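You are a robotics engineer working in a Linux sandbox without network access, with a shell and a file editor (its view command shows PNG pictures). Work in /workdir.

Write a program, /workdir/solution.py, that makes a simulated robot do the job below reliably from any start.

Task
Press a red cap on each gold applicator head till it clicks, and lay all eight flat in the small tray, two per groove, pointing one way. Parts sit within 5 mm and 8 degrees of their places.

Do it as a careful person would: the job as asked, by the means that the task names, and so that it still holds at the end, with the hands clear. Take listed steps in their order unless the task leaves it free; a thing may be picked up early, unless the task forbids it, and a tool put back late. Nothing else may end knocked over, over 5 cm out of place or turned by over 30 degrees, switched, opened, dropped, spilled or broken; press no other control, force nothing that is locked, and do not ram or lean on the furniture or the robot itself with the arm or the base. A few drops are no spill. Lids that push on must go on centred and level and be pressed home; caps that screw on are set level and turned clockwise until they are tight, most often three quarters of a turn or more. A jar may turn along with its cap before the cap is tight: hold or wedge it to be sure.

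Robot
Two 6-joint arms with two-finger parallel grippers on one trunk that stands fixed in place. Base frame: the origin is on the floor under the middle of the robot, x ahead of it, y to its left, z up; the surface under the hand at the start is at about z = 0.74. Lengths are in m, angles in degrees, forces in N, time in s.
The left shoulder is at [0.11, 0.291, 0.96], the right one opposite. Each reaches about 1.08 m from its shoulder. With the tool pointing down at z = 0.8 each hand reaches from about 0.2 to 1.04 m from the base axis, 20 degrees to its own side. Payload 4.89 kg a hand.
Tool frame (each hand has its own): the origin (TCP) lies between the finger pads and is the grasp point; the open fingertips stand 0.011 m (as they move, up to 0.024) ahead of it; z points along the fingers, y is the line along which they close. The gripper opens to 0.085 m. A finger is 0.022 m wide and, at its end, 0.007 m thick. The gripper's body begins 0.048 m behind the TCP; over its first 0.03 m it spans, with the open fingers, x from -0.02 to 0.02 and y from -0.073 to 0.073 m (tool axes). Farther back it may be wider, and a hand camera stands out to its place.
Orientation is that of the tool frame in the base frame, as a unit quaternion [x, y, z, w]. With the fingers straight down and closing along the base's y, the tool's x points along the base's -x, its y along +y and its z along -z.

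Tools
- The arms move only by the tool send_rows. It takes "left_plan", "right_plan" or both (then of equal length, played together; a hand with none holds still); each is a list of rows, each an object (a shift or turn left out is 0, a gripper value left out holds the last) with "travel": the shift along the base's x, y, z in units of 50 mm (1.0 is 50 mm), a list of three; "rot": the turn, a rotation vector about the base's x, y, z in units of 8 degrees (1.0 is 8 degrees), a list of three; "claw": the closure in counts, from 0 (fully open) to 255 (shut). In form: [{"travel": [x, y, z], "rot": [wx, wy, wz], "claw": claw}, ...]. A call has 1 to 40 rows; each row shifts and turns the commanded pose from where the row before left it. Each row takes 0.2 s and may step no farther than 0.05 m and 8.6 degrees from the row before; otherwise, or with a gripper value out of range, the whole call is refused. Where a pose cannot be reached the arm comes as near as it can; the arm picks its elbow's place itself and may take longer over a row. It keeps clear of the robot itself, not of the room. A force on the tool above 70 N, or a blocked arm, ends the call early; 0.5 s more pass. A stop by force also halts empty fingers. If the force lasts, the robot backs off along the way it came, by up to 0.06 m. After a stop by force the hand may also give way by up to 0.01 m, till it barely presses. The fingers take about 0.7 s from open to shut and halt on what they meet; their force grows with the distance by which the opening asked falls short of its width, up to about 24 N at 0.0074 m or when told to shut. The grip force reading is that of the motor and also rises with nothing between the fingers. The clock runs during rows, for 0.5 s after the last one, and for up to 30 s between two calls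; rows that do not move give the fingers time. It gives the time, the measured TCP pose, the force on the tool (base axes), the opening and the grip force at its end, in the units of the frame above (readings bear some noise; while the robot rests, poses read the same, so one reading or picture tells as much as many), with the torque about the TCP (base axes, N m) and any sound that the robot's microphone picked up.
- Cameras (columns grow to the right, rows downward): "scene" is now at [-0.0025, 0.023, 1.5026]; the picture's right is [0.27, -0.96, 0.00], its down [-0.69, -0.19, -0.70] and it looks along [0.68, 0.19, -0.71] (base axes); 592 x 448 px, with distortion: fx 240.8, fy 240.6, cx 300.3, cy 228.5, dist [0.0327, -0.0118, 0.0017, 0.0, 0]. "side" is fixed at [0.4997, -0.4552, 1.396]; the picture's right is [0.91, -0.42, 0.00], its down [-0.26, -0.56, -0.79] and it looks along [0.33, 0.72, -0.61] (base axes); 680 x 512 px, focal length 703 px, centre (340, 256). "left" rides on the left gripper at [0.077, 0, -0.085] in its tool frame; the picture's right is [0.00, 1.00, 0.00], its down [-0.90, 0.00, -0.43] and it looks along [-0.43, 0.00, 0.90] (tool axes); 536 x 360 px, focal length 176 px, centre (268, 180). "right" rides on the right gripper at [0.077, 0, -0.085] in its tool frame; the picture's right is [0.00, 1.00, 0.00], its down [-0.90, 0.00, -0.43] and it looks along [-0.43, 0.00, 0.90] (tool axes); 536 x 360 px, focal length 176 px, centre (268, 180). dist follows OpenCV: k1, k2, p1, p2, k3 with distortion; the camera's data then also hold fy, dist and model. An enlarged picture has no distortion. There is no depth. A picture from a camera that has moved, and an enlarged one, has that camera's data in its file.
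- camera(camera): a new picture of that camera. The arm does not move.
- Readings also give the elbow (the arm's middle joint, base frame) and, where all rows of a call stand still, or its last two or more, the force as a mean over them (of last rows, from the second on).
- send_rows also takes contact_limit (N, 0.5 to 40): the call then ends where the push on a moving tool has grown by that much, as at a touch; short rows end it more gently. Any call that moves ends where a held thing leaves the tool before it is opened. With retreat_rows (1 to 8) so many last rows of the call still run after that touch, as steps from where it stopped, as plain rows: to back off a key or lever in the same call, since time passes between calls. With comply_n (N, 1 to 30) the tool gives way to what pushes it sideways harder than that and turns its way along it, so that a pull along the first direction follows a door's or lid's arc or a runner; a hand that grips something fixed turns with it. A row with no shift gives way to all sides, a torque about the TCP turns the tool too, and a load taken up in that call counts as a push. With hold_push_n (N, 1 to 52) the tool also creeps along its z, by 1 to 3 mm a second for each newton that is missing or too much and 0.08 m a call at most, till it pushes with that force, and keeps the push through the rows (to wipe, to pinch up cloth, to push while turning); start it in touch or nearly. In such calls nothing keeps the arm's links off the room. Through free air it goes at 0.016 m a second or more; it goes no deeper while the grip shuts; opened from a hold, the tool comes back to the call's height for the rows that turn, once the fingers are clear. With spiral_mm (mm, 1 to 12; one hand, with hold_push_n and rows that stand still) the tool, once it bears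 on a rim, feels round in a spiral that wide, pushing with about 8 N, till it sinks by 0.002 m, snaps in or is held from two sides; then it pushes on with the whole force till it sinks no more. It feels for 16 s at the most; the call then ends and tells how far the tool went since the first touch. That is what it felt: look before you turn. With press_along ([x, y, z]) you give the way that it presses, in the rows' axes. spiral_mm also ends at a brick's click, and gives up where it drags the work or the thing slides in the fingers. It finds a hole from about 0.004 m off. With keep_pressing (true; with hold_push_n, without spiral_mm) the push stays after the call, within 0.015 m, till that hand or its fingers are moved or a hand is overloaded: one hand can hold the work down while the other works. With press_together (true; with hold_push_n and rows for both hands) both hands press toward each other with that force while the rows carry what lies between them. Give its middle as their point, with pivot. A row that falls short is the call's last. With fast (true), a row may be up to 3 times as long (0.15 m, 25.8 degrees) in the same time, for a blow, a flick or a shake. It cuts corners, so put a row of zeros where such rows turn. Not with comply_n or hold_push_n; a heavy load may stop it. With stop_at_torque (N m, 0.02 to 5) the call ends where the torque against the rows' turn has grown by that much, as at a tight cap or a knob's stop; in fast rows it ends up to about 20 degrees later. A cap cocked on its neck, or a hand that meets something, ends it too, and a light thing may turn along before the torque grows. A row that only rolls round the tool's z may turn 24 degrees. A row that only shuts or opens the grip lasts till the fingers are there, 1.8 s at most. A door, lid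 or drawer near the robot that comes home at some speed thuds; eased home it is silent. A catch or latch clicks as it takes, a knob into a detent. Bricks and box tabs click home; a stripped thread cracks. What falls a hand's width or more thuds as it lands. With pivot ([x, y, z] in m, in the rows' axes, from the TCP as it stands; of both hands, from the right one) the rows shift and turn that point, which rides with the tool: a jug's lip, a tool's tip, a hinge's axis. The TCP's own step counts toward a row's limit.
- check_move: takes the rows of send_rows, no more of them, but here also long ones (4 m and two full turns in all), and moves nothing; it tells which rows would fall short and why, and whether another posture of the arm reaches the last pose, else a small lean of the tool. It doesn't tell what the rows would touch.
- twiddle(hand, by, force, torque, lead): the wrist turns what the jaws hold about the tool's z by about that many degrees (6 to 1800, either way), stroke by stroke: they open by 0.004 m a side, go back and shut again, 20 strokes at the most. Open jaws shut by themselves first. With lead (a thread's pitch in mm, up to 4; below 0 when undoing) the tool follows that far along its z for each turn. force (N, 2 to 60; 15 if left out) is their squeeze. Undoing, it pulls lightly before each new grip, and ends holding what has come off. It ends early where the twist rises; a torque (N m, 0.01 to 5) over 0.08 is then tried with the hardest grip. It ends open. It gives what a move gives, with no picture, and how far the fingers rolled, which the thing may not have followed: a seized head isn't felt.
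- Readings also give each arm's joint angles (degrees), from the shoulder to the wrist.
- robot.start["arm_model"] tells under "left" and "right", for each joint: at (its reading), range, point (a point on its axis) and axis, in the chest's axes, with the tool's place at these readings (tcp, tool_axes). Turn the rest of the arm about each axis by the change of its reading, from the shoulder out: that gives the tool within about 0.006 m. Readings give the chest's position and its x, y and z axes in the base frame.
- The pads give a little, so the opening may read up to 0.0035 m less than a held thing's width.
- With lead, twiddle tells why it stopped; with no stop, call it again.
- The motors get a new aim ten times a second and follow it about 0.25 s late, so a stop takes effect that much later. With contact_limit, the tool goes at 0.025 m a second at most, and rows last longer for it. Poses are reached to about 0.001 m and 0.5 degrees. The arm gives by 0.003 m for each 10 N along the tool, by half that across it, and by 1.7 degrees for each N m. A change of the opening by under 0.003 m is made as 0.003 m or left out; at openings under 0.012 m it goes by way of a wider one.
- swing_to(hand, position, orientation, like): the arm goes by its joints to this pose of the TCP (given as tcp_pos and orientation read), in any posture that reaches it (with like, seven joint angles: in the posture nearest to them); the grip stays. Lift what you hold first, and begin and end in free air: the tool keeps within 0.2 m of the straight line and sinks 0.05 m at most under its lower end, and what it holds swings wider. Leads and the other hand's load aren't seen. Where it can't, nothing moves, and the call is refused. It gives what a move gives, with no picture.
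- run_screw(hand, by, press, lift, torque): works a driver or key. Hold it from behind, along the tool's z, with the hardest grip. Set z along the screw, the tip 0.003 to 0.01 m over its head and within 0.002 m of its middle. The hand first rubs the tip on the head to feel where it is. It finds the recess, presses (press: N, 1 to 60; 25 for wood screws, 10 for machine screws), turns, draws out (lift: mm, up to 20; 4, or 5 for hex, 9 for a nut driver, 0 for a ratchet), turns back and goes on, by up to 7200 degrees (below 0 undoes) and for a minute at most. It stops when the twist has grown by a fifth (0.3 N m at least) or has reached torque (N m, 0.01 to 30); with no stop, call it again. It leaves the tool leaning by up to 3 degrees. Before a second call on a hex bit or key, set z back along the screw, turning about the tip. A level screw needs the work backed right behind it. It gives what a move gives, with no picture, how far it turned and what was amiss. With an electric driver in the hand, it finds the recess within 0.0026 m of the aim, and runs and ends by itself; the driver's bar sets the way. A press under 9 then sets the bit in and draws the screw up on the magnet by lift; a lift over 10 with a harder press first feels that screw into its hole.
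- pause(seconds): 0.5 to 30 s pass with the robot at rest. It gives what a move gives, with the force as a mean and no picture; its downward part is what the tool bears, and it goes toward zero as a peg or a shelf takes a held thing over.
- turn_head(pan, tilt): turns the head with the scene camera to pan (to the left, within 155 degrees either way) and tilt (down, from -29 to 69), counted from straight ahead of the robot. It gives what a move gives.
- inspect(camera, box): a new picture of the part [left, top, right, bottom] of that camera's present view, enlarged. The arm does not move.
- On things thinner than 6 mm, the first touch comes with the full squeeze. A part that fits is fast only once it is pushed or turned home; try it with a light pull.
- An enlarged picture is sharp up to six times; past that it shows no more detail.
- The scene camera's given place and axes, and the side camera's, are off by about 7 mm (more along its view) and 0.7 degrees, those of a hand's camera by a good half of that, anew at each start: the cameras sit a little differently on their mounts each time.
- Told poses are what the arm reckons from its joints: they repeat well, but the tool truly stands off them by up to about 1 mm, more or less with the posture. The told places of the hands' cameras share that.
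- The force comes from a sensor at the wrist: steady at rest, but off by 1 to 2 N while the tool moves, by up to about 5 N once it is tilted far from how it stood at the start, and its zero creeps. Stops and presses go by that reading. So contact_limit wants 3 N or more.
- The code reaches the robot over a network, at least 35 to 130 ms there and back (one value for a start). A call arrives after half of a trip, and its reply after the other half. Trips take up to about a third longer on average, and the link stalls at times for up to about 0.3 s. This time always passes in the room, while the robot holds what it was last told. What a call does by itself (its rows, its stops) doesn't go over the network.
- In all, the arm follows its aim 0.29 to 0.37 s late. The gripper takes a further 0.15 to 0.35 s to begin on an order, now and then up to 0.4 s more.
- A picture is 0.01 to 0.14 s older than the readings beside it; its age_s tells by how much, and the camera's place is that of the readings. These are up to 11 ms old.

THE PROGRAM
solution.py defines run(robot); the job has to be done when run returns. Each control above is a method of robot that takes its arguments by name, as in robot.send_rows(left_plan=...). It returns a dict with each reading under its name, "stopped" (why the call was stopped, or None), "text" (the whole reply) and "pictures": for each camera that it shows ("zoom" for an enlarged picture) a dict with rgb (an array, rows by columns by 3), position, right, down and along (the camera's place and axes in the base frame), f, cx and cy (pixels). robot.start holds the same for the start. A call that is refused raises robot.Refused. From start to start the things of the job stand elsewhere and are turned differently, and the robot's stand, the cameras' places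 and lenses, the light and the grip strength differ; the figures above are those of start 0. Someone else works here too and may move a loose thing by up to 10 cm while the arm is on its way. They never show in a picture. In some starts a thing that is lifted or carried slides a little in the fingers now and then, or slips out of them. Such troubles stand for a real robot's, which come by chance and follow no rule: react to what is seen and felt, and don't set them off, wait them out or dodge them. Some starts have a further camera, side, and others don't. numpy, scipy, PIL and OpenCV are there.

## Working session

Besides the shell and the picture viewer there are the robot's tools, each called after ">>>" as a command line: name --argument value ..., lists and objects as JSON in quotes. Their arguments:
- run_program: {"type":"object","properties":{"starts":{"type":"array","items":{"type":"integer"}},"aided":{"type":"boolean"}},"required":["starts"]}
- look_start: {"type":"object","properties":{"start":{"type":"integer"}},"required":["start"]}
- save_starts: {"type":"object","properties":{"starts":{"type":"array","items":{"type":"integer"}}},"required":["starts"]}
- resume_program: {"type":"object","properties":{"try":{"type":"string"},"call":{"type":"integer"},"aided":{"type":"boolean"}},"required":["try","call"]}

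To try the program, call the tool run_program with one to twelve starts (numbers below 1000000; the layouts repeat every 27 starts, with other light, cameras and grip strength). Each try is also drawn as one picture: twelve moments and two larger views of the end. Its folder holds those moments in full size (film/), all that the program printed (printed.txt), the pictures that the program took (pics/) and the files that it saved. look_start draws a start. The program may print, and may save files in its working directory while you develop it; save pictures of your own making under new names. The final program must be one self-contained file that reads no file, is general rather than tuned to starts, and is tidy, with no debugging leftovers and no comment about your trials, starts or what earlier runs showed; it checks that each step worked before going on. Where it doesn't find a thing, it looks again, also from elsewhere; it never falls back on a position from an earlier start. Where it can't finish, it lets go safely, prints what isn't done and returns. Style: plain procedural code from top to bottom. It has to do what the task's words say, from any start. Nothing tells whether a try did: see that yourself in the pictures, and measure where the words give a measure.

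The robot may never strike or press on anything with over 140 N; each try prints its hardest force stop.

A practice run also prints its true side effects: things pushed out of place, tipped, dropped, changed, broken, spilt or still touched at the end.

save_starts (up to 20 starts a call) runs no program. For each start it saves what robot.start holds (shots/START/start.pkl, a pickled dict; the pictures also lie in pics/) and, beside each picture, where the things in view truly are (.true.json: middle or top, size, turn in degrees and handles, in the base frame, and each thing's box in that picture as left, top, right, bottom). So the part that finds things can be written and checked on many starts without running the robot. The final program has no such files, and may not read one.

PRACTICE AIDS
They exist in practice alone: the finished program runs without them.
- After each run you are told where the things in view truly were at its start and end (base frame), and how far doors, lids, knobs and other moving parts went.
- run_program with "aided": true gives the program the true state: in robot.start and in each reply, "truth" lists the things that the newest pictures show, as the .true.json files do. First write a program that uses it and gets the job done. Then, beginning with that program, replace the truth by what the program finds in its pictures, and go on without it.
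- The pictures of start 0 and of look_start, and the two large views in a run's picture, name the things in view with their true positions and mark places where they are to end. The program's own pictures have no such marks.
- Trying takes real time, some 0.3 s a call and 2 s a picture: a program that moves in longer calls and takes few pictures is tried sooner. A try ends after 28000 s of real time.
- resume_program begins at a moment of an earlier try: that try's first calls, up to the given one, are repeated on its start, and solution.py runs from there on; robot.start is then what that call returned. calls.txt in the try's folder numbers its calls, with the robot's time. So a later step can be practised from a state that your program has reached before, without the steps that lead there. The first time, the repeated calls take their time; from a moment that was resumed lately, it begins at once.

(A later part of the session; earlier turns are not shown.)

```bash
cd /workdir; ls; ls dev; wc -l dev/main.py dev/main_022.py; cat dev/build.sh; cat dev/shim.py; diff dev/main.py dev/main_022.py | head -300
```

```text
a.png
b.png
dev
pics
runs
shots
show.py
solution.py
start0
build.sh
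cal.pkl
col.py
faults.py
faults2.py
lg.sh
lib0.py
main.py
main_021.py
main_022.py
main_023.py
mont.py
mont2.py
ortho.py
rep.py
shim.py
stat.py
stats.npy
t1.py
t10.py
t11.py
t12.py
t13.py
t14.py
t15.py
t16.py
t17.py
t18.py
t19.py
t2.py
t20.py
t21.py
t22.py
t23.py
t24.py
t25.py
t26.py
t3.py
t4.py
t5.py
t6.py
t7.py
t8.py
t9.py
v1.py
v2.py
v3.py
v4.py
vis0.py
  1322 dev/main.py
  1285 dev/main_022.py
  2607 total
#!/bin/bash
cd /workdir; if [ "$1" = clean ]; then cp dev/main.py solution.py; else cat dev/main.py dev/shim.py $@ > solution.py; fi; python3 -c "import solution" && wc -l solution.py


# ======== development shim ========
import time as _time, traceback as _tb, pickle as _pk
np.set_printoptions(precision=1,suppress=True,linewidth=200)
_LOG=[]; _N=[0]; _J=[None]
def _log(*a):
    j=_J[0]; _LOG.append('%6.1f p%03d '%(j.reading['t'] if j else 0,_N[0])+' '.join(str(x) for x in a))
def _ps(p):
    return '%s%s yaw %.1f up %.2f out %.1f err %.2f'%(p.kind,p.pose[:3,3]*1000,yaw_of(p.pose),p.pose[2,2],p.out*1000,p.error)
def _wrap(name,after=None,before=None):
    f=globals()[name]
    def g(job,*a,**k):
        _J[0]=job; t=_time.process_time()
        b=before(job,*a,**k) if before else None
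        try: r=f(job,*a,**k)
        except RuntimeError as e:
            if not hasattr(e,'seen'): e.seen=1; _log('!! in',name,':',e)
            raise
        if after: after(job,r,b,_time.process_time()-t,*a,**k)
        return r
    g.__name__=name
    globals()[name]=g
def _send(job,r,b,dt,rows,**k):
    if job.reading['t']>2600: raise ValueError('too long')
    x=[l for l in job.reading['text'].split('\n') if 'heard' in l or 'short' in l or 'reach' in l]
    if x or (job.reading['stopped'] and not k): _log('   send',job.reading['stopped'],x)
_wrap('send',_send)
_REC=[]; _TRUTH=[None]
import copy as _cp, sys as _sys
def _look(job,r,b,dt,*a,**k):
    _N[0]+=1
    _REC.append(_cp.deepcopy(dict(n=_N[0],who=_sys._getframe(2).f_code.co_name,reading={k:v for k,v in job.reading.items() if k not in('pictures','truth')},mount=job.mount,cast=job.cast,tray=job.tray,table=job.table,held=job.held,parts=job.parts,truth=_TRUTH[0],subject=_SUBJ[0])))
_SUBJ=[None]
def _true(p):
    if not _TRUTH[0]: return ''
    c=apply(p.pose,[length(p)/2-0.021,0,0]) if p.kind=='pair' else p.pose[:3,3]
    T=[t for t in _TRUTH[0] if ('head' if p.kind=='head' else 'tray' if p.kind=='tray' else 'cap') in t['name'] and 'centre' in t]
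    if not T: return ''
    t=min(T,key=lambda t:norm(c-t['centre']))
    return ' TRUE-est %s dyaw %.1f tilt %d (est %.0f)'%((t['centre']-c)*1000,wrap(t['yaw']-yaw_of(p.pose),90),t['tilt'],np.degrees(np.arccos(p.pose[2,0])))
class _Proxy:
    def __init__(s,r): s.r=r
    def __getattr__(s,n): return getattr(s.r,n)
    def inspect(s,**k):
        x=s.r.inspect(**k); _TRUTH[0]=x.get('truth'); return x
_wrap('look',_look)
_wrap('travel')
_wrap('descend',lambda job,r,b,dt,goal,**k:_log('   descend missing %.1f'%(r*1000),'err',(tool_pose(job)[:3,3]-goal[:3,3])*1000,'F',job.reading['left_wrist_force']))
_wrap('set_gap',lambda job,r,b,dt,gap:_log('   gap asked %.1f got %.1f force %.1f'%(gap*1000,finger_gap(job)*1000,job.reading['left_grasp_force'])))
_wrap('examine',lambda job,r,b,dt,p:_log('  examine',_ps(p),state_of(job,p),'moved',(p.pose[:3,3]-b[:3,3])*1000,'%.1f'%norm(turn_between(b,p.pose)),'mouth' if p.mouth_known else '',_true(p)),lambda job,p:(_SUBJ.__setitem__(0,p),p.pose.copy())[1])
_wrap('follow_tray',lambda job,r,b,dt:_log('  tray',_ps(job.tray),'moved',(job.tray.pose[:3,3]-b[:3,3])*1000,'%.2f'%norm(turn_between(b,job.tray.pose)),_true(job.tray)),lambda job:job.tray.pose.copy())
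_wrap('feel_table',lambda job,r,b,dt:_log('table %.1f'%(job.table*1000)))
_wrap('calibrate',lambda job,r,b,dt:_log('calibrated',np.round(job.mount,2).tolist(),_ps(job.tray),'cpu %.1f'%dt))
def _survey(job,r,b,dt,**k):
    _log('SURVEY',_ps(job.tray),'wall',job.wall[0]*100,'%.3f'%job.wall[1],{c:sum(p.kind==c for p in job.parts) for c in LENGTH},'cpu %.1f'%dt)
    for p in job.parts: _log('      ',_ps(p),state_of(job,p))
    im=np.dstack([job.bare*120+80*(job.to_tall<0),job.bare*120,job.bare*200]).astype('u1')
    im[cells(job.clutter)]=(255,255,0)
    for p in [job.tray]+job.parts: im[cells(points_of(p))]={'tray':(255,255,255),'cap':(255,0,0),'head':(255,200,0),'pair':(0,255,0),'rider':(0,255,255)}[p.kind]
    im[np.abs(GRID@job.wall[0]-job.wall[1])<0.002]=(255,0,255)
    cv2.imwrite('map%03d.png'%_N[0],im[::-1,::-1,::-1])
_wrap('survey',_survey)
_wrap('seek_tray',lambda job,r,b,dt:_log('seek',_ps(job.tray)))
def _st(job,r,b,dt,g): pass
_wrap('straddle',None,lambda job,g:_log('  grasp cost %.1f open %.1f lean'%(getattr(g,'cost',0),g.opening*1000),lean_of(g.tool)[:2],'roll %.0f room %.0f'%(arm_posture(job,g.tool)[1],room(job,g.tool)*1000),'q7',job.reading['left_joint angles'][-1]))
_wrap('take'); _wrap('put_down',lambda job,r,b,dt:_log('  put',_ps(job.parts[-1])))
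def _hold(job,r,b,dt):
    d=inv(b)@job.held.grip; e=carried(job,tool_pose(job))
    _log('  hold',e.kind,'slide',d[:3,3]*1000,'turn',turn_between(np.eye(4),d),'errs',_ERRS[-2:],_true(e))
_ERRS=[]; _fit=fit
def fit(*a,**k):
    r=_fit(*a,**k); _ERRS.append(round(float(r.error),2)); return r
_wrap('check_hold',_hold,lambda job:job.held.grip)
for _n in ('lift_rider','move_aside','check_cap','insert','squeeze','lay'):
    _wrap(_n,None,lambda job,p,*a,_n=_n:_log(_n.upper(),_ps(p),state_of(job,p)))
_run=run
def run(robot):
    t=_time.time()
    try: _run(_Proxy(robot))
    except Exception: _LOG.append(_tb.format_exc()); print(_tb.format_exc()[-600:])
    _log('real %.0f cpu %.0f'%(_time.time()-t,_time.process_time()))
    _pk.dump(_REC,open('rec.pkl','wb'))
    open('log.txt','w').write('\n'.join(_LOG)+'\n')
125,128d124
< def besides(parts, *skipped):
<     return [part for part in parts if not any(part is other for other in skipped)]
< 
< 
193,197d188
< def settled(job):
<     """The parts that lie flat in the grooves."""
<     return [part for part in job.parts if state_of(job, part) in ('groove', 'placed')]
< 
< 
237c228
< def free_space(job, *skipped):
---
> def free_space(job, skipped):
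240,241c231,233
<     for part in besides(job.parts, *skipped) + [job.tray]:
<         cv2.fillConvexPoly(free, cv2.convexHull(np.c_[cells(points_of(part))[::-1]].astype(np.int32)), 0)
---
>     for part in job.parts + [job.tray]:
>         if not any(part is other for other in skipped):
>             cv2.fillConvexPoly(free, cv2.convexHull(np.c_[cells(points_of(part))[::-1]].astype(np.int32)), 0)
253c245
<     found = [points_of(other) for other in besides(job.parts, part)] + [job.clutter]
---
>     found = [points_of(other) for other in job.parts if other is not part] + [job.clutter]
486,496d477
<     view.apart, view.taken = [], {colour: np.zeros_like(shown) for colour in view.masks}
<     return view
< 
< 
< def set_apart(view, parts):
<     """Mark the pixels of known parts, so that they don't count toward one that touches them."""
<     view.apart = parts
<     for part in parts:
<         border = 0.0012 / pixel_size(view.camera, part.pose[:3, 3])
<         for colour, group in pieces(part).items():
<             view.taken[colour] |= grown(silhouette(view, group[0]), border)
562,563c543
<     masks = {colour: mask & ~view.taken[colour] for colour, mask in view.masks.items()}
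<     masks['white'] &= off_tray(job, view)
---
>     masks = dict(view.masks, white=view.masks['white'] & off_tray(job, view))
634,636c614
<     levels = [] if over_tray(job, place, -0.01) else [0.0]
<     if over_tray(job, place, 0.01):
<         levels += [GROOVE_FLOOR, TRAY_HEIGHT, GROOVE_FLOOR + THICKNESS]
---
>     levels = [0.0] * (not over_tray(job, place, -0.01)) + [GROOVE_FLOOR, TRAY_HEIGHT] * int(over_tray(job, place, 0.01))
677c655
<     labels, count = ndimage.label((view.masks[colour] | bridged) & ~view.taken[colour])
---
>     labels, count = ndimage.label(view.masks[colour] | bridged)
695c673
<     return [patch for patch in found if unknown(job, view, patch)]
---
>     return [patch for patch in found if unknown(job, patch)]
698,699c676,677
< def unknown(job, view, patch):
<     return all(norm(points_of(part)[:, :2] - patch.place[:2]).min() > 0.009 for part in besides(job.parts, *view.apart))
---
> def unknown(job, patch):
>     return all(norm(points_of(part)[:, :2] - patch.place[:2]).min() > 0.009 for part in job.parts)
719c697
<         if not all(patch.whole for patch in (gold, red) if patch) or not unknown(job, view, red or gold):
---
>         if not all(patch.whole for patch in (gold, red) if patch) or not unknown(job, red or gold):
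729,741d706
< def find_in_tray(job, view, before):
<     """Measure again the parts that lay in the grooves, then find what else the picture shows."""
<     job.parts = []
<     for part in (new_part(old.kind, job.tray.pose @ old.pose) for old in before):
<         found = refit(job, view, part, 0.003)
<         if found and found.error < GOOD_FIT and state_of(job, found) != 'astray':
<             job.parts.append(found)
<         elif part.kind == 'cap' and view.masks['red'][silhouette(view, points_of(part))].mean() > 0.9:
<             # Its edges are hidden under another part.
<             job.parts.append(part)
<     find_parts(job, set_apart(view, list(job.parts)))
< 
< 
796d760
<     before = [new_part(part.kind, inv(job.tray.pose) @ part.pose) for part in settled(job)]
806,807c770,771
<     find_in_tray(job, close, before)
<     views = []
---
>     job.parts, views = [], []
>     find_parts(job, close)
812c776
<             if patch.whole and unknown(job, views[-1], patch):
---
>             if patch.whole and unknown(job, patch):
822c786
<     space = np.minimum(free_space(job), 0.06) - 0.05 * norm(GRID - job.tray.pose[:2, 3])
---
>     space = np.minimum(free_space(job, []), 0.06) - 0.05 * norm(GRID - job.tray.pose[:2, 3])
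891,892c855
<     beneath = settled(job) if state_of(job, part) == 'astray' else []
<     view = set_apart(look(job, points_of(part), 0.018), beneath)
---
>     view = look(job, points_of(part), 0.018)
905c868
<             sights.append(sight_of(job, set_apart(look(job, points_of(found), 0.018), beneath), found, 0.015))
---
>             sights.append(sight_of(job, look(job, points_of(found), 0.018), found, 0.015))
1020c983
<     job.parts = besides(job.parts, part)
---
>     job.parts = [other for other in job.parts if other is not part]
1056c1019
<     space = free_space(job)
---
>     space = free_space(job, [])
1164c1127
<     job.parts = besides(job.parts, cap)
---
>     job.parts = [part for part in job.parts if part is not cap]
1243c1206
<         if (lane_width(free_space(job, cap), cap.pose[:2, 3], yaw_of(cap.pose)) < 0.03
---
>         if (lane_width(free_space(job, [cap]), cap.pose[:2, 3], yaw_of(cap.pose)) < 0.03
```

```bash
cd /workdir; sed -n 1,460p dev/main.py
```

```text
"""Press a red cap on each of eight gold heads and lay them in the grooved tray.

The left arm does the work, guided by its hand camera. For each part it lifts a cap
out of its groove onto the table, slides a head into it, squeezes the two end to end
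till they click, and lays them in an emptied groove. Every step is checked; after a
hitch the table is surveyed anew and the work goes on from what is seen.

Lengths are in m and angles in degrees; outline errors are in mm. Poses are 4x4
matrices. A part's frame sits in its middle, with x toward the tip or closed end,
y across its width and z through its thickness.
"""
import itertools
from types import SimpleNamespace

import cv2
import numpy as np
from scipy import ndimage
from scipy.optimize import least_squares, linear_sum_assignment
from scipy.spatial.transform import Rotation

COUNT = 8
LENGTH = {'head': 0.044, 'cap': 0.042, 'pair': 0.050}
WIDTH, THICKNESS = 0.031, 0.018
TRAY_HALF, TRAY_HEIGHT, GROOVE_FLOOR = np.array([0.1135, 0.0705]), 0.014, 0.003
GROOVES, SLOT = np.array([-0.081, -0.027, 0.027, 0.081]), 0.0263
OPEN = 0.0853
CELL = 0.004
GRID = np.stack(np.meshgrid(np.arange(0.1, 1.4, CELL), np.arange(-0.6, 1.1, CELL), indexing='ij'), -1)
ON_PLANE, SLIDING, TIPPING, ANY_WAY = [0, 1, 5], [0, 1], [0, 1, 2, 4], [0, 1, 2, 3, 4, 5]
GOOD_FIT, POOR_FIT = 0.6, 1.1
MAX_STEPS, MAX_HITCHES = 160, 40


# ---------------------------------------------------------------- geometry

def frame(rotation=np.eye(3), position=(0, 0, 0)):
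    pose = np.eye(4)
    pose[:3, :3], pose[:3, 3] = rotation, position
    return pose


def shift(x=0.0, y=0.0, z=0.0):
    return frame(position=(x, y, z))


def spin(vector):
    return frame(cv2.Rodrigues(np.radians(np.asarray(vector, float)))[0])


def turn(x=0.0, y=0.0, z=0.0):
    return spin((x, y, z))


def turn_between(first, second):
    return Rotation.from_matrix(second[:3, :3] @ first[:3, :3].T).as_rotvec(degrees=True)


def apply(pose, points):
    return np.asarray(points) @ pose[:3, :3].T + pose[:3, 3]


def inv(pose):
    return frame(pose[:3, :3].T, -pose[:3, 3] @ pose[:3, :3])


def norm(vector):
    return np.linalg.norm(vector, axis=-1)


def wrap(angle, period=360):
    return (angle + period / 2) % period - period / 2


def yaw_of(pose):
    return np.degrees(np.arctan2(pose[1, 0], pose[0, 0]))


def lean_of(tool):
    """The turn that takes a tool pointing straight down to this tool's slant."""
    axis = np.array([tool[1, 2], -tool[0, 2], 0])
    return axis / max(norm(axis), 1e-9) * np.degrees(np.arccos(np.clip(-tool[2, 2], -1, 1)))


def pointing_down(position, yaw, pitch=0.0):
    return shift(*position) @ turn(z=yaw) @ turn(y=180 + pitch)


def corners(*ranges):
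    return np.array(list(itertools.product(*ranges)), float)


def cells(points):
    index = np.round((np.asarray(points)[..., :2] - GRID[0, 0]) / CELL).astype(int)
    return tuple(np.moveaxis(np.clip(index, 0, np.array(GRID.shape[:2]) - 1), -1, 0))


# ---------------------------------------------------------------- shapes

def ovals(sections, power):
    """Points round oval sections, each given as (place, width, thickness) in mm."""
    angle = np.radians(np.arange(0, 360, 15))
    y, z = (np.sign(c) * np.abs(c) ** (2 / power) / 2 for c in (np.cos(angle), np.sin(angle)))
    return np.concatenate([np.c_[np.full(len(y), x), w * y, t * z] for x, w, t in sections]) / 1000


def tray_rim(inset, height):
    angle = np.radians([0, 30, 60, 90])
    arc = TRAY_HALF - 0.007 + (0.007 - inset) * np.c_[np.cos(angle), np.sin(angle)]
    return np.concatenate([np.c_[arc * signs, np.full(4, height)] for signs in corners((-1, 1), (-1, 1))])


CAP = ovals([(-x, 30, 17) for x in (0, 14, 28, 42)], 2.6)
COLLAR = ovals([(0, 31, 18), (7.7, 31, 18)], 2.2)
NECK = ovals([(7.7, 27.3, 15.6), (13, 27.3, 15.6), (16, 25.5, 13.9)], 2.2)
TIP = ovals([(16, 19.6, 11.5), (23, 20.7, 12.1), (29.3, 20, 11.7), (34.5, 18, 10.5), (38.7, 14.8, 8.7),
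             (41.5, 11, 6.5), (43.2, 6.9, 4), (44, 0, 0)], 2)
TRAY = np.r_[tray_rim(0, 0), tray_rim(0.0008, 0.0124)]


def new_part(kind, pose, out=0.0):
    """A head, a cap, the tray, or a pair whose head stands `out` short of home."""
    return SimpleNamespace(kind=kind, pose=pose, out=out, error=np.inf, mouth_known=False, clicked=False)


def besides(parts, *skipped):
    return [part for part in parts if not any(part is other for other in skipped)]


def length(part):
    return LENGTH[part.kind] + part.out


def pieces(part):
    """The part's convex pieces in the base frame, by colour."""
    if part.kind == 'tray':
        return {'white': [apply(part.pose, TRAY)]}
    base, end = (part.pose @ shift(sign * length(part) / 2) for sign in (-1, 1))
    found = {}
    if part.kind != 'head':
        found['red'] = [apply(end, CAP)]
    if part.kind != 'cap':
        found['gold'] = [apply(base, COLLAR), apply(base, NECK)]
    if part.kind == 'head':
        found['white'] = [apply(base, TIP)]
    return found


def points_of(part):
    return np.concatenate([piece for group in pieces(part).values() for piece in group])


def lying(kind):
    """How a part lies on a level surface; a bare head rests on its collar and tip."""
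    return shift(z=0.0068) @ turn(y=8.7) if kind == 'head' else shift(z=THICKNESS / 2)


def resting(kind):
    """All the ways a part can rest on a level surface: flat, on its narrow side, on end."""
    narrow = shift(z=0.012) @ turn(y=14) if kind == 'head' else shift(z=WIDTH / 2)
    ends = (-90, 90) if kind == 'pair' else (-90,)
    return [lying(kind), narrow @ turn(x=90)] + [shift(z=LENGTH[kind] / 2) @ turn(y=end) for end in ends]


def fingertip(gap):
    """How far the fingertips stand ahead of the TCP at this opening."""
    return np.sqrt(0.05715 ** 2 - (gap / 2 - 0.0055) ** 2) - 0.033


def tip_corners(gap, widest=None):
    half = (widest or gap) / 2 + 0.007
    return corners((-0.011, 0.011), (-half, -gap / 2, gap / 2, half), [fingertip(gap)])


def hand_boxes(gap):
    """Fingertips, fingers, links, body and camera as boxes in the tool frame."""
    half, tip = gap / 2, fingertip(gap)
    return np.array([[(-0.011, -half - 0.007, tip - 0.006), (0.011, half + 0.007, tip)],
                     [(-0.011, -half - 0.013, tip - 0.038), (0.011, half + 0.013, tip - 0.006)],
                     [(-0.020, -half - 0.032, -0.060), (0.020, half + 0.032, tip - 0.038)],
                     [(-0.045, -0.073, -0.200), (0.045, 0.073, -0.060)],
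                     [(0.045, -0.030, -0.125), (0.105, 0.030, -0.065)]])


HAND = np.concatenate([corners(*box.T) for box in hand_boxes(0.06)])


# ---------------------------------------------------------------- where things lie

def over_tray(job, points, margin=0.0):
    return (np.abs(apply(inv(job.tray.pose), points)[..., :2]) < TRAY_HALF + margin).all(-1)


def settled(job):
    """The parts that lie flat in the grooves."""
    return [part for part in job.parts if state_of(job, part) in ('groove', 'placed')]


def groove_of(job, part):
    return int(np.argmin(np.abs(GROOVES - (inv(job.tray.pose) @ part.pose)[0, 3])))


def in_groove(job, groove):
    return [part for part in job.parts if over_tray(job, part.pose[:3, 3]) and groove_of(job, part) == groove]


def slot_pose(job, groove, along):
    """A finished part in a groove, its gold end toward the tray's left."""
    return job.tray.pose @ shift(GROOVES[groove], along, GROOVE_FLOOR) @ turn(z=-90) @ lying('pair')


def state_of(job, part):
    """'table' or 'groove' where it lies flat there, 'placed' when done, else 'astray'."""
    local = inv(job.tray.pose) @ part.pose @ inv(lying(part.kind))
    x, y, z = local[:3, 3]
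    if local[2, 2] < np.cos(np.radians(7)):
        return 'astray'
    if not over_tray(job, part.pose[:3, 3]):
        return 'table' if abs(z) < 0.003 else 'astray'
    if (np.abs(GROOVES - x).min() > 0.0045 or abs(y) > 0.037 or abs(z - GROOVE_FLOOR) > 0.003
            or abs(wrap(yaw_of(local) + 90, 180)) > 7 or part.kind == 'head'):
        return 'astray'
    if part.kind == 'cap' or part.out > 0.004 or abs(wrap(yaw_of(local) + 90)) > 7:
        return 'groove'
    # The first part in a groove also has to leave room for the second.
    tolerance = 0.005 if len(in_groove(job, groove_of(job, part))) > 1 else 0.0035
    return 'placed' if abs(abs(y) - SLOT) < tolerance else 'groove'


def sunk_in_tray(job, part):
    """Whether its pose would put a part inside the tray's rim or ridges."""
    points = points_of(part)
    x, y, z = apply(inv(job.tray.pose), points).T
    grooved = (np.abs(x[:, None] - GROOVES).min(1) < 0.021) & (np.abs(y) < 0.061)
    return bool((over_tray(job, points, -0.002) & ~grooved & (z < TRAY_HEIGHT / 2)).any())


def free_space(job, *skipped):
    """For each cell of the table, the distance to the nearest thing or edge."""
    free = job.bare.astype(np.uint8)
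    for part in besides(job.parts, *skipped) + [job.tray]:
        cv2.fillConvexPoly(free, cv2.convexHull(np.c_[cells(points_of(part))[::-1]].astype(np.int32)), 0)
    return cv2.distanceTransform(free, cv2.DIST_L2, 5) * CELL


def lane_width(space, places, yaw):
    """The free half-width along the lane that capping a head there takes up."""
    along = np.outer([-0.06, -0.03, 0, 0.025], turn(z=yaw)[:2, 0])
    return space[cells(np.asarray(places)[..., None, :2] + along)].min(-1)


def obstacles(job, part):
    """Points on the low things round a part."""
    found = [points_of(other) for other in besides(job.parts, part)] + [job.clutter]
    if not over_tray(job, part.pose[:3, 3], 0.005):
        top = corners(*(np.linspace(-half, half, 40) for half in TRAY_HALF), [TRAY_HEIGHT])
        found.append(apply(job.tray.pose, top))
    found = np.concatenate(found)
    return found[norm(found[:, :2] - part.pose[:2, 3]) < 0.12]


def clearance(tool, gap, points):
    """How far the hand stays from these points; below zero where it would hit one."""
    boxes = hand_boxes(gap)
    local = apply(inv(tool), points)[:, None]
    beyond = np.maximum(boxes[:, 0] - local, local - boxes[:, 1])
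    return (norm(np.maximum(beyond, 0)) + np.minimum(beyond.max(-1), 0)).min(initial=1.0)


def arm_posture(job, tool):
    """The forearm's end and the roll of the last joint for a pose of the tool."""
    wrist = tool[:3, 3] - 0.242 * tool[:3, 2]
    offset = wrist[:2] - job.shoulder[:2]
    heading = np.arctan2(offset[1], offset[0]) + np.arcsin(min(1.0, 0.134 / norm(offset)))
    side = np.array([-np.sin(heading), np.cos(heading), 0])
    link = np.cross(tool[:3, 2], side)
    link /= norm(link)
    return wrist - 0.1 * link + 0.127 * side, np.degrees(np.arctan2(-link @ tool[:3, 1], -link @ tool[:3, 0]))


def room(job, tool):
    """What is left to the arm's limits, the wall and tall things; below zero it won't do."""
    forearm, roll = arm_posture(job, tool)
    reach = norm(forearm - job.shoulder)
    hand = apply(tool, HAND)
    height = hand[:, 2] - job.table
    normal, wall = job.wall
    tall = np.where(height < 0.31, 0.2 * height + job.to_tall[cells(hand)], 1.0)
    return min(0.814 - reach, reach - 0.17, (169 - abs(roll)) * 0.003, wall - forearm[:2] @ normal - 0.072,
               wall - (hand[:, :2] @ normal).max() - 0.015, tall.min() - 0.012, height[-8:].min() - 0.03)


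# ---------------------------------------------------------------- moving

def tool_pose(job):
    return frame(Rotation.from_quat(job.reading['left_orientation']).as_matrix(), job.reading['left_tcp_pos'])


def finger_gap(job):
    return job.reading['left_finger_gap']


def claw_for(gap):
    return float(np.clip((OPEN - gap) / 0.000333, 0, 255))


def rows_between(start, goal, step):
    offset, angle = goal[:3, 3] - start[:3, 3], turn_between(start, goal)
    count = max(1, int(np.ceil(max(norm(offset) / step, norm(angle) / 8.3))))
    return [{'travel': (offset / count / 0.05).tolist(), 'rot': (angle / count / 8).tolist()} for _ in range(count)]


def send(job, rows, **options):
    """Play rows; True if they ended at a touch that contact_limit asked to stop for."""
    for first in range(0, len(rows), 40):
        job.reading = job.robot.send_rows(left_plan=rows[first:first + 40], **options)
        stopped = job.reading['stopped']
        if job.held and finger_gap(job) < job.held.asked + 0.001:
            job.held = None
            raise RuntimeError('the part slipped out of the fingers')
        if stopped and (not options or 'left the tool' in stopped or 'blocked' in stopped):
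            raise RuntimeError(stopped)
        if stopped:
            return True
    return False


def set_gap(job, gap):
    send(job, [{'claw': claw_for(gap)}])


def raised(job, tool, gap, straight_up=False):
    """The pose drawn back till fingers and load clear everything low on the table."""
    top = max([job.table + 0.028] + [points_of(part)[:, 2].max() for part in job.parts]) + 0.007
    lowest = apply(tool, tip_corners(gap))[:, 2].min()
    if job.held:
        lowest = min(lowest, points_of(carried(job, tool))[:, 2].min())
    way = np.array([0, 0, 1.0]) if straight_up else -tool[:3, 2]
    return shift(*way * max(0.0, top - lowest) / way[2]) @ tool


def sweep(job, start, goal):
    """Poses from start to goal, turning the way round that the last joint allows."""
    leans = lean_of(start), lean_of(goal)
    level = [inv(spin(lean)) @ pose for lean, pose in zip(leans, (start, goal))]
    roll = arm_posture(job, goal)[1] - arm_posture(job, start)[1]
    yaw = roll + wrap(yaw_of(level[1]) - yaw_of(level[0]) - roll)
    offset = goal[:3, 3] - start[:3, 3]
    count = max(1, int(np.ceil(max(norm(offset) / 0.04, np.hypot(yaw, norm(leans[1] - leans[0])) / 8))))
    return [frame((spin(leans[0] + part * (leans[1] - leans[0])) @ turn(z=part * yaw) @ level[0])[:3, :3],
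                  start[:3, 3] + part * offset) for part in np.arange(1, count + 1) / count]


def travel(job, goal, gap=None):
    """Rise clear, then go to a pose by a way that keeps off the wall and tall things."""
    here = tool_pose(job)
    clear = raised(job, here, finger_gap(job), straight_up=job.held is not None)
    rows = rows_between(here, clear, 0.01) if clear[2, 3] > here[2, 3] + 0.001 else []
    paths = [sweep(job, clear, goal)]
    if min(room(job, pose) for pose in paths[0]) < min(0.0, room(job, clear), room(job, goal)):
        hub = np.r_[(job.tray.pose[:2, 3] * 4 + job.shoulder[:2]) / 5, max(clear[2, 3], goal[2, 3]) + 0.02]
        stops = [clear, frame(clear[:3, :3], hub), frame(goal[:3, :3], hub), goal]
        paths.append([pose for pair in zip(stops, stops[1:]) for pose in sweep(job, *pair)])
    path = [clear] + max(paths, key=lambda poses: min(room(job, pose) for pose in poses))
    onward = [row for pair in zip(path, path[1:]) for row in rows_between(*pair, 0.045)] + [{}]
    if gap is not None:
        onward[0]['claw'] = claw_for(gap)
    send(job, rows + onward)
    if norm(tool_pose(job)[:3, 3] - goal[:3, 3]) > 0.004:
        send(job, rows_between(tool_pose(job), goal, 0.02) + [{}])
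    if norm(tool_pose(job)[:3, 3] - goal[:3, 3]) > 0.008:
        raise RuntimeError('the arm did not get to its pose')


def descend(job, goal, slow=0.005):
    """Line up, then go down gently till there or a touch; returns how much is missing."""
    here = tool_pose(job)
    way = np.array([0, 0, 1.0]) if job.held else -goal[:3, 2]
    above = shift(*way * max(slow, (here[2, 3] - goal[2, 3]) / way[2])) @ goal
    near = shift(*way * slow) @ goal
    rows = rows_between(here, above, 0.005) + rows_between(above, near, 0.004) + rows_between(near, goal, 0.0012)
    touched = send(job, rows + [{}], contact_limit=4)
    missing = tool_pose(job)[2, 3] - goal[2, 3]
    if touched or missing > 0.0015:
        send(job, [{'travel': [0, 0, 0.0006 / 0.05]}, {}])
    return missing


def within_room(job, pose):
    """The pose, drawn toward the space before the shoulder as far as it has to be."""
    home = np.r_[job.shoulder[:2] + (0.45, -0.2), pose[2, 3]]
    options = [shift(*(home - pose[:3, 3]) * part) @ pose for part in np.arange(0, 1, 0.04)]
    return next((option for option in options if room(job, option) > 0.008), None)


# ---------------------------------------------------------------- seeing

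def chroma(rgb):
    logs = np.log(cv2.GaussianBlur(rgb.astype(np.float32), (0, 0), 0.7) + 4)
    return logs[..., 0] - logs[..., 1], logs[..., 2] - logs[..., 1], logs[..., 1]


def colour_cast(u, v):
    """The camera's tint, from the bluest large area in view, which is the table."""
    blue = v >= np.percentile(v, 94)
    for _ in range(3):
        middle = np.median(u[blue]), np.median(v[blue])
        off = np.hypot(u - middle[0], v - middle[1])
        blue = off <= max(0.07, off.min())
    return middle[0] + 0.215, middle[1] - 0.135


def camera_of(picture, mount):
    """A picture's camera, corrected by the mount's error (mm and degrees, camera axes)."""
    told = frame(np.c_[picture['right'], picture['down'], picture['along']], picture['position'])
    return SimpleNamespace(pose=told @ shift(*mount[:3] / 1000) @ spin(mount[3:]), f=picture['f'],
                           centre=np.array([picture['cx'], picture['cy']]) - 0.5, size=picture['rgb'].shape[1::-1])


def project(camera, points):
    local = (points - camera.pose[:3, 3]) @ camera.pose[:3, :3]
    return camera.centre + camera.f * local[..., :2] / np.maximum(local[..., 2:], 0.005)


def on_level(camera, pixels, height):
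    rays = np.insert((pixels - camera.centre) / camera.f, 2, 1, axis=-1) @ camera.pose[:3, :3].T
    return camera.pose[:3, 3] + rays * (height - camera.pose[2, 3]) / np.minimum(rays[..., 2:], -0.05)


def pixel_size(camera, point):
    return (point - camera.pose[:3, 3]) @ camera.pose[:3, 2] / camera.f


def sample(image, pixels):
    flat = cv2.remap(image.astype(np.float32), pixels.reshape(len(pixels), -1, 2).astype(np.float32), None,
                     cv2.INTER_LINEAR)
    return flat.reshape(pixels.shape[:-1] + image.shape[2:])


def grown(mask, radius):
    return cv2.distanceTransform((~mask).astype(np.uint8), cv2.DIST_L2, 3) <= radius


def silhouette(view, points):
    mask = np.zeros(view.camera.size[::-1], np.uint8)
    pixels = np.clip(np.round(project(view.camera, points)), -5000, 5000).astype(np.int32)
    return cv2.fillConvexPoly(mask, cv2.convexHull(pixels), 1) > 0


def look(job, points=None, border=0.0):
    """A picture enlarged round some points, with its pixels sorted by colour."""
    tool, gap = tool_pose(job), finger_gap(job)
    size = np.array(job.lens.size)
    low, high = np.zeros(2), size
    if points is not None:
        camera = SimpleNamespace(**dict(vars(job.lens), pose=tool @ job.lens.pose))
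        pixels = np.clip(project(camera, points), 0, size)
        needed = np.ptp(pixels, axis=0) + 2 * border / pixel_size(camera, points.mean(0))
        extent = size * np.clip((needed / size).max(), 1 / 6, 1)
        low = np.clip((pixels.min(0) + pixels.max(0) - extent) / 2, 0, size - extent)
        high = low + extent
```

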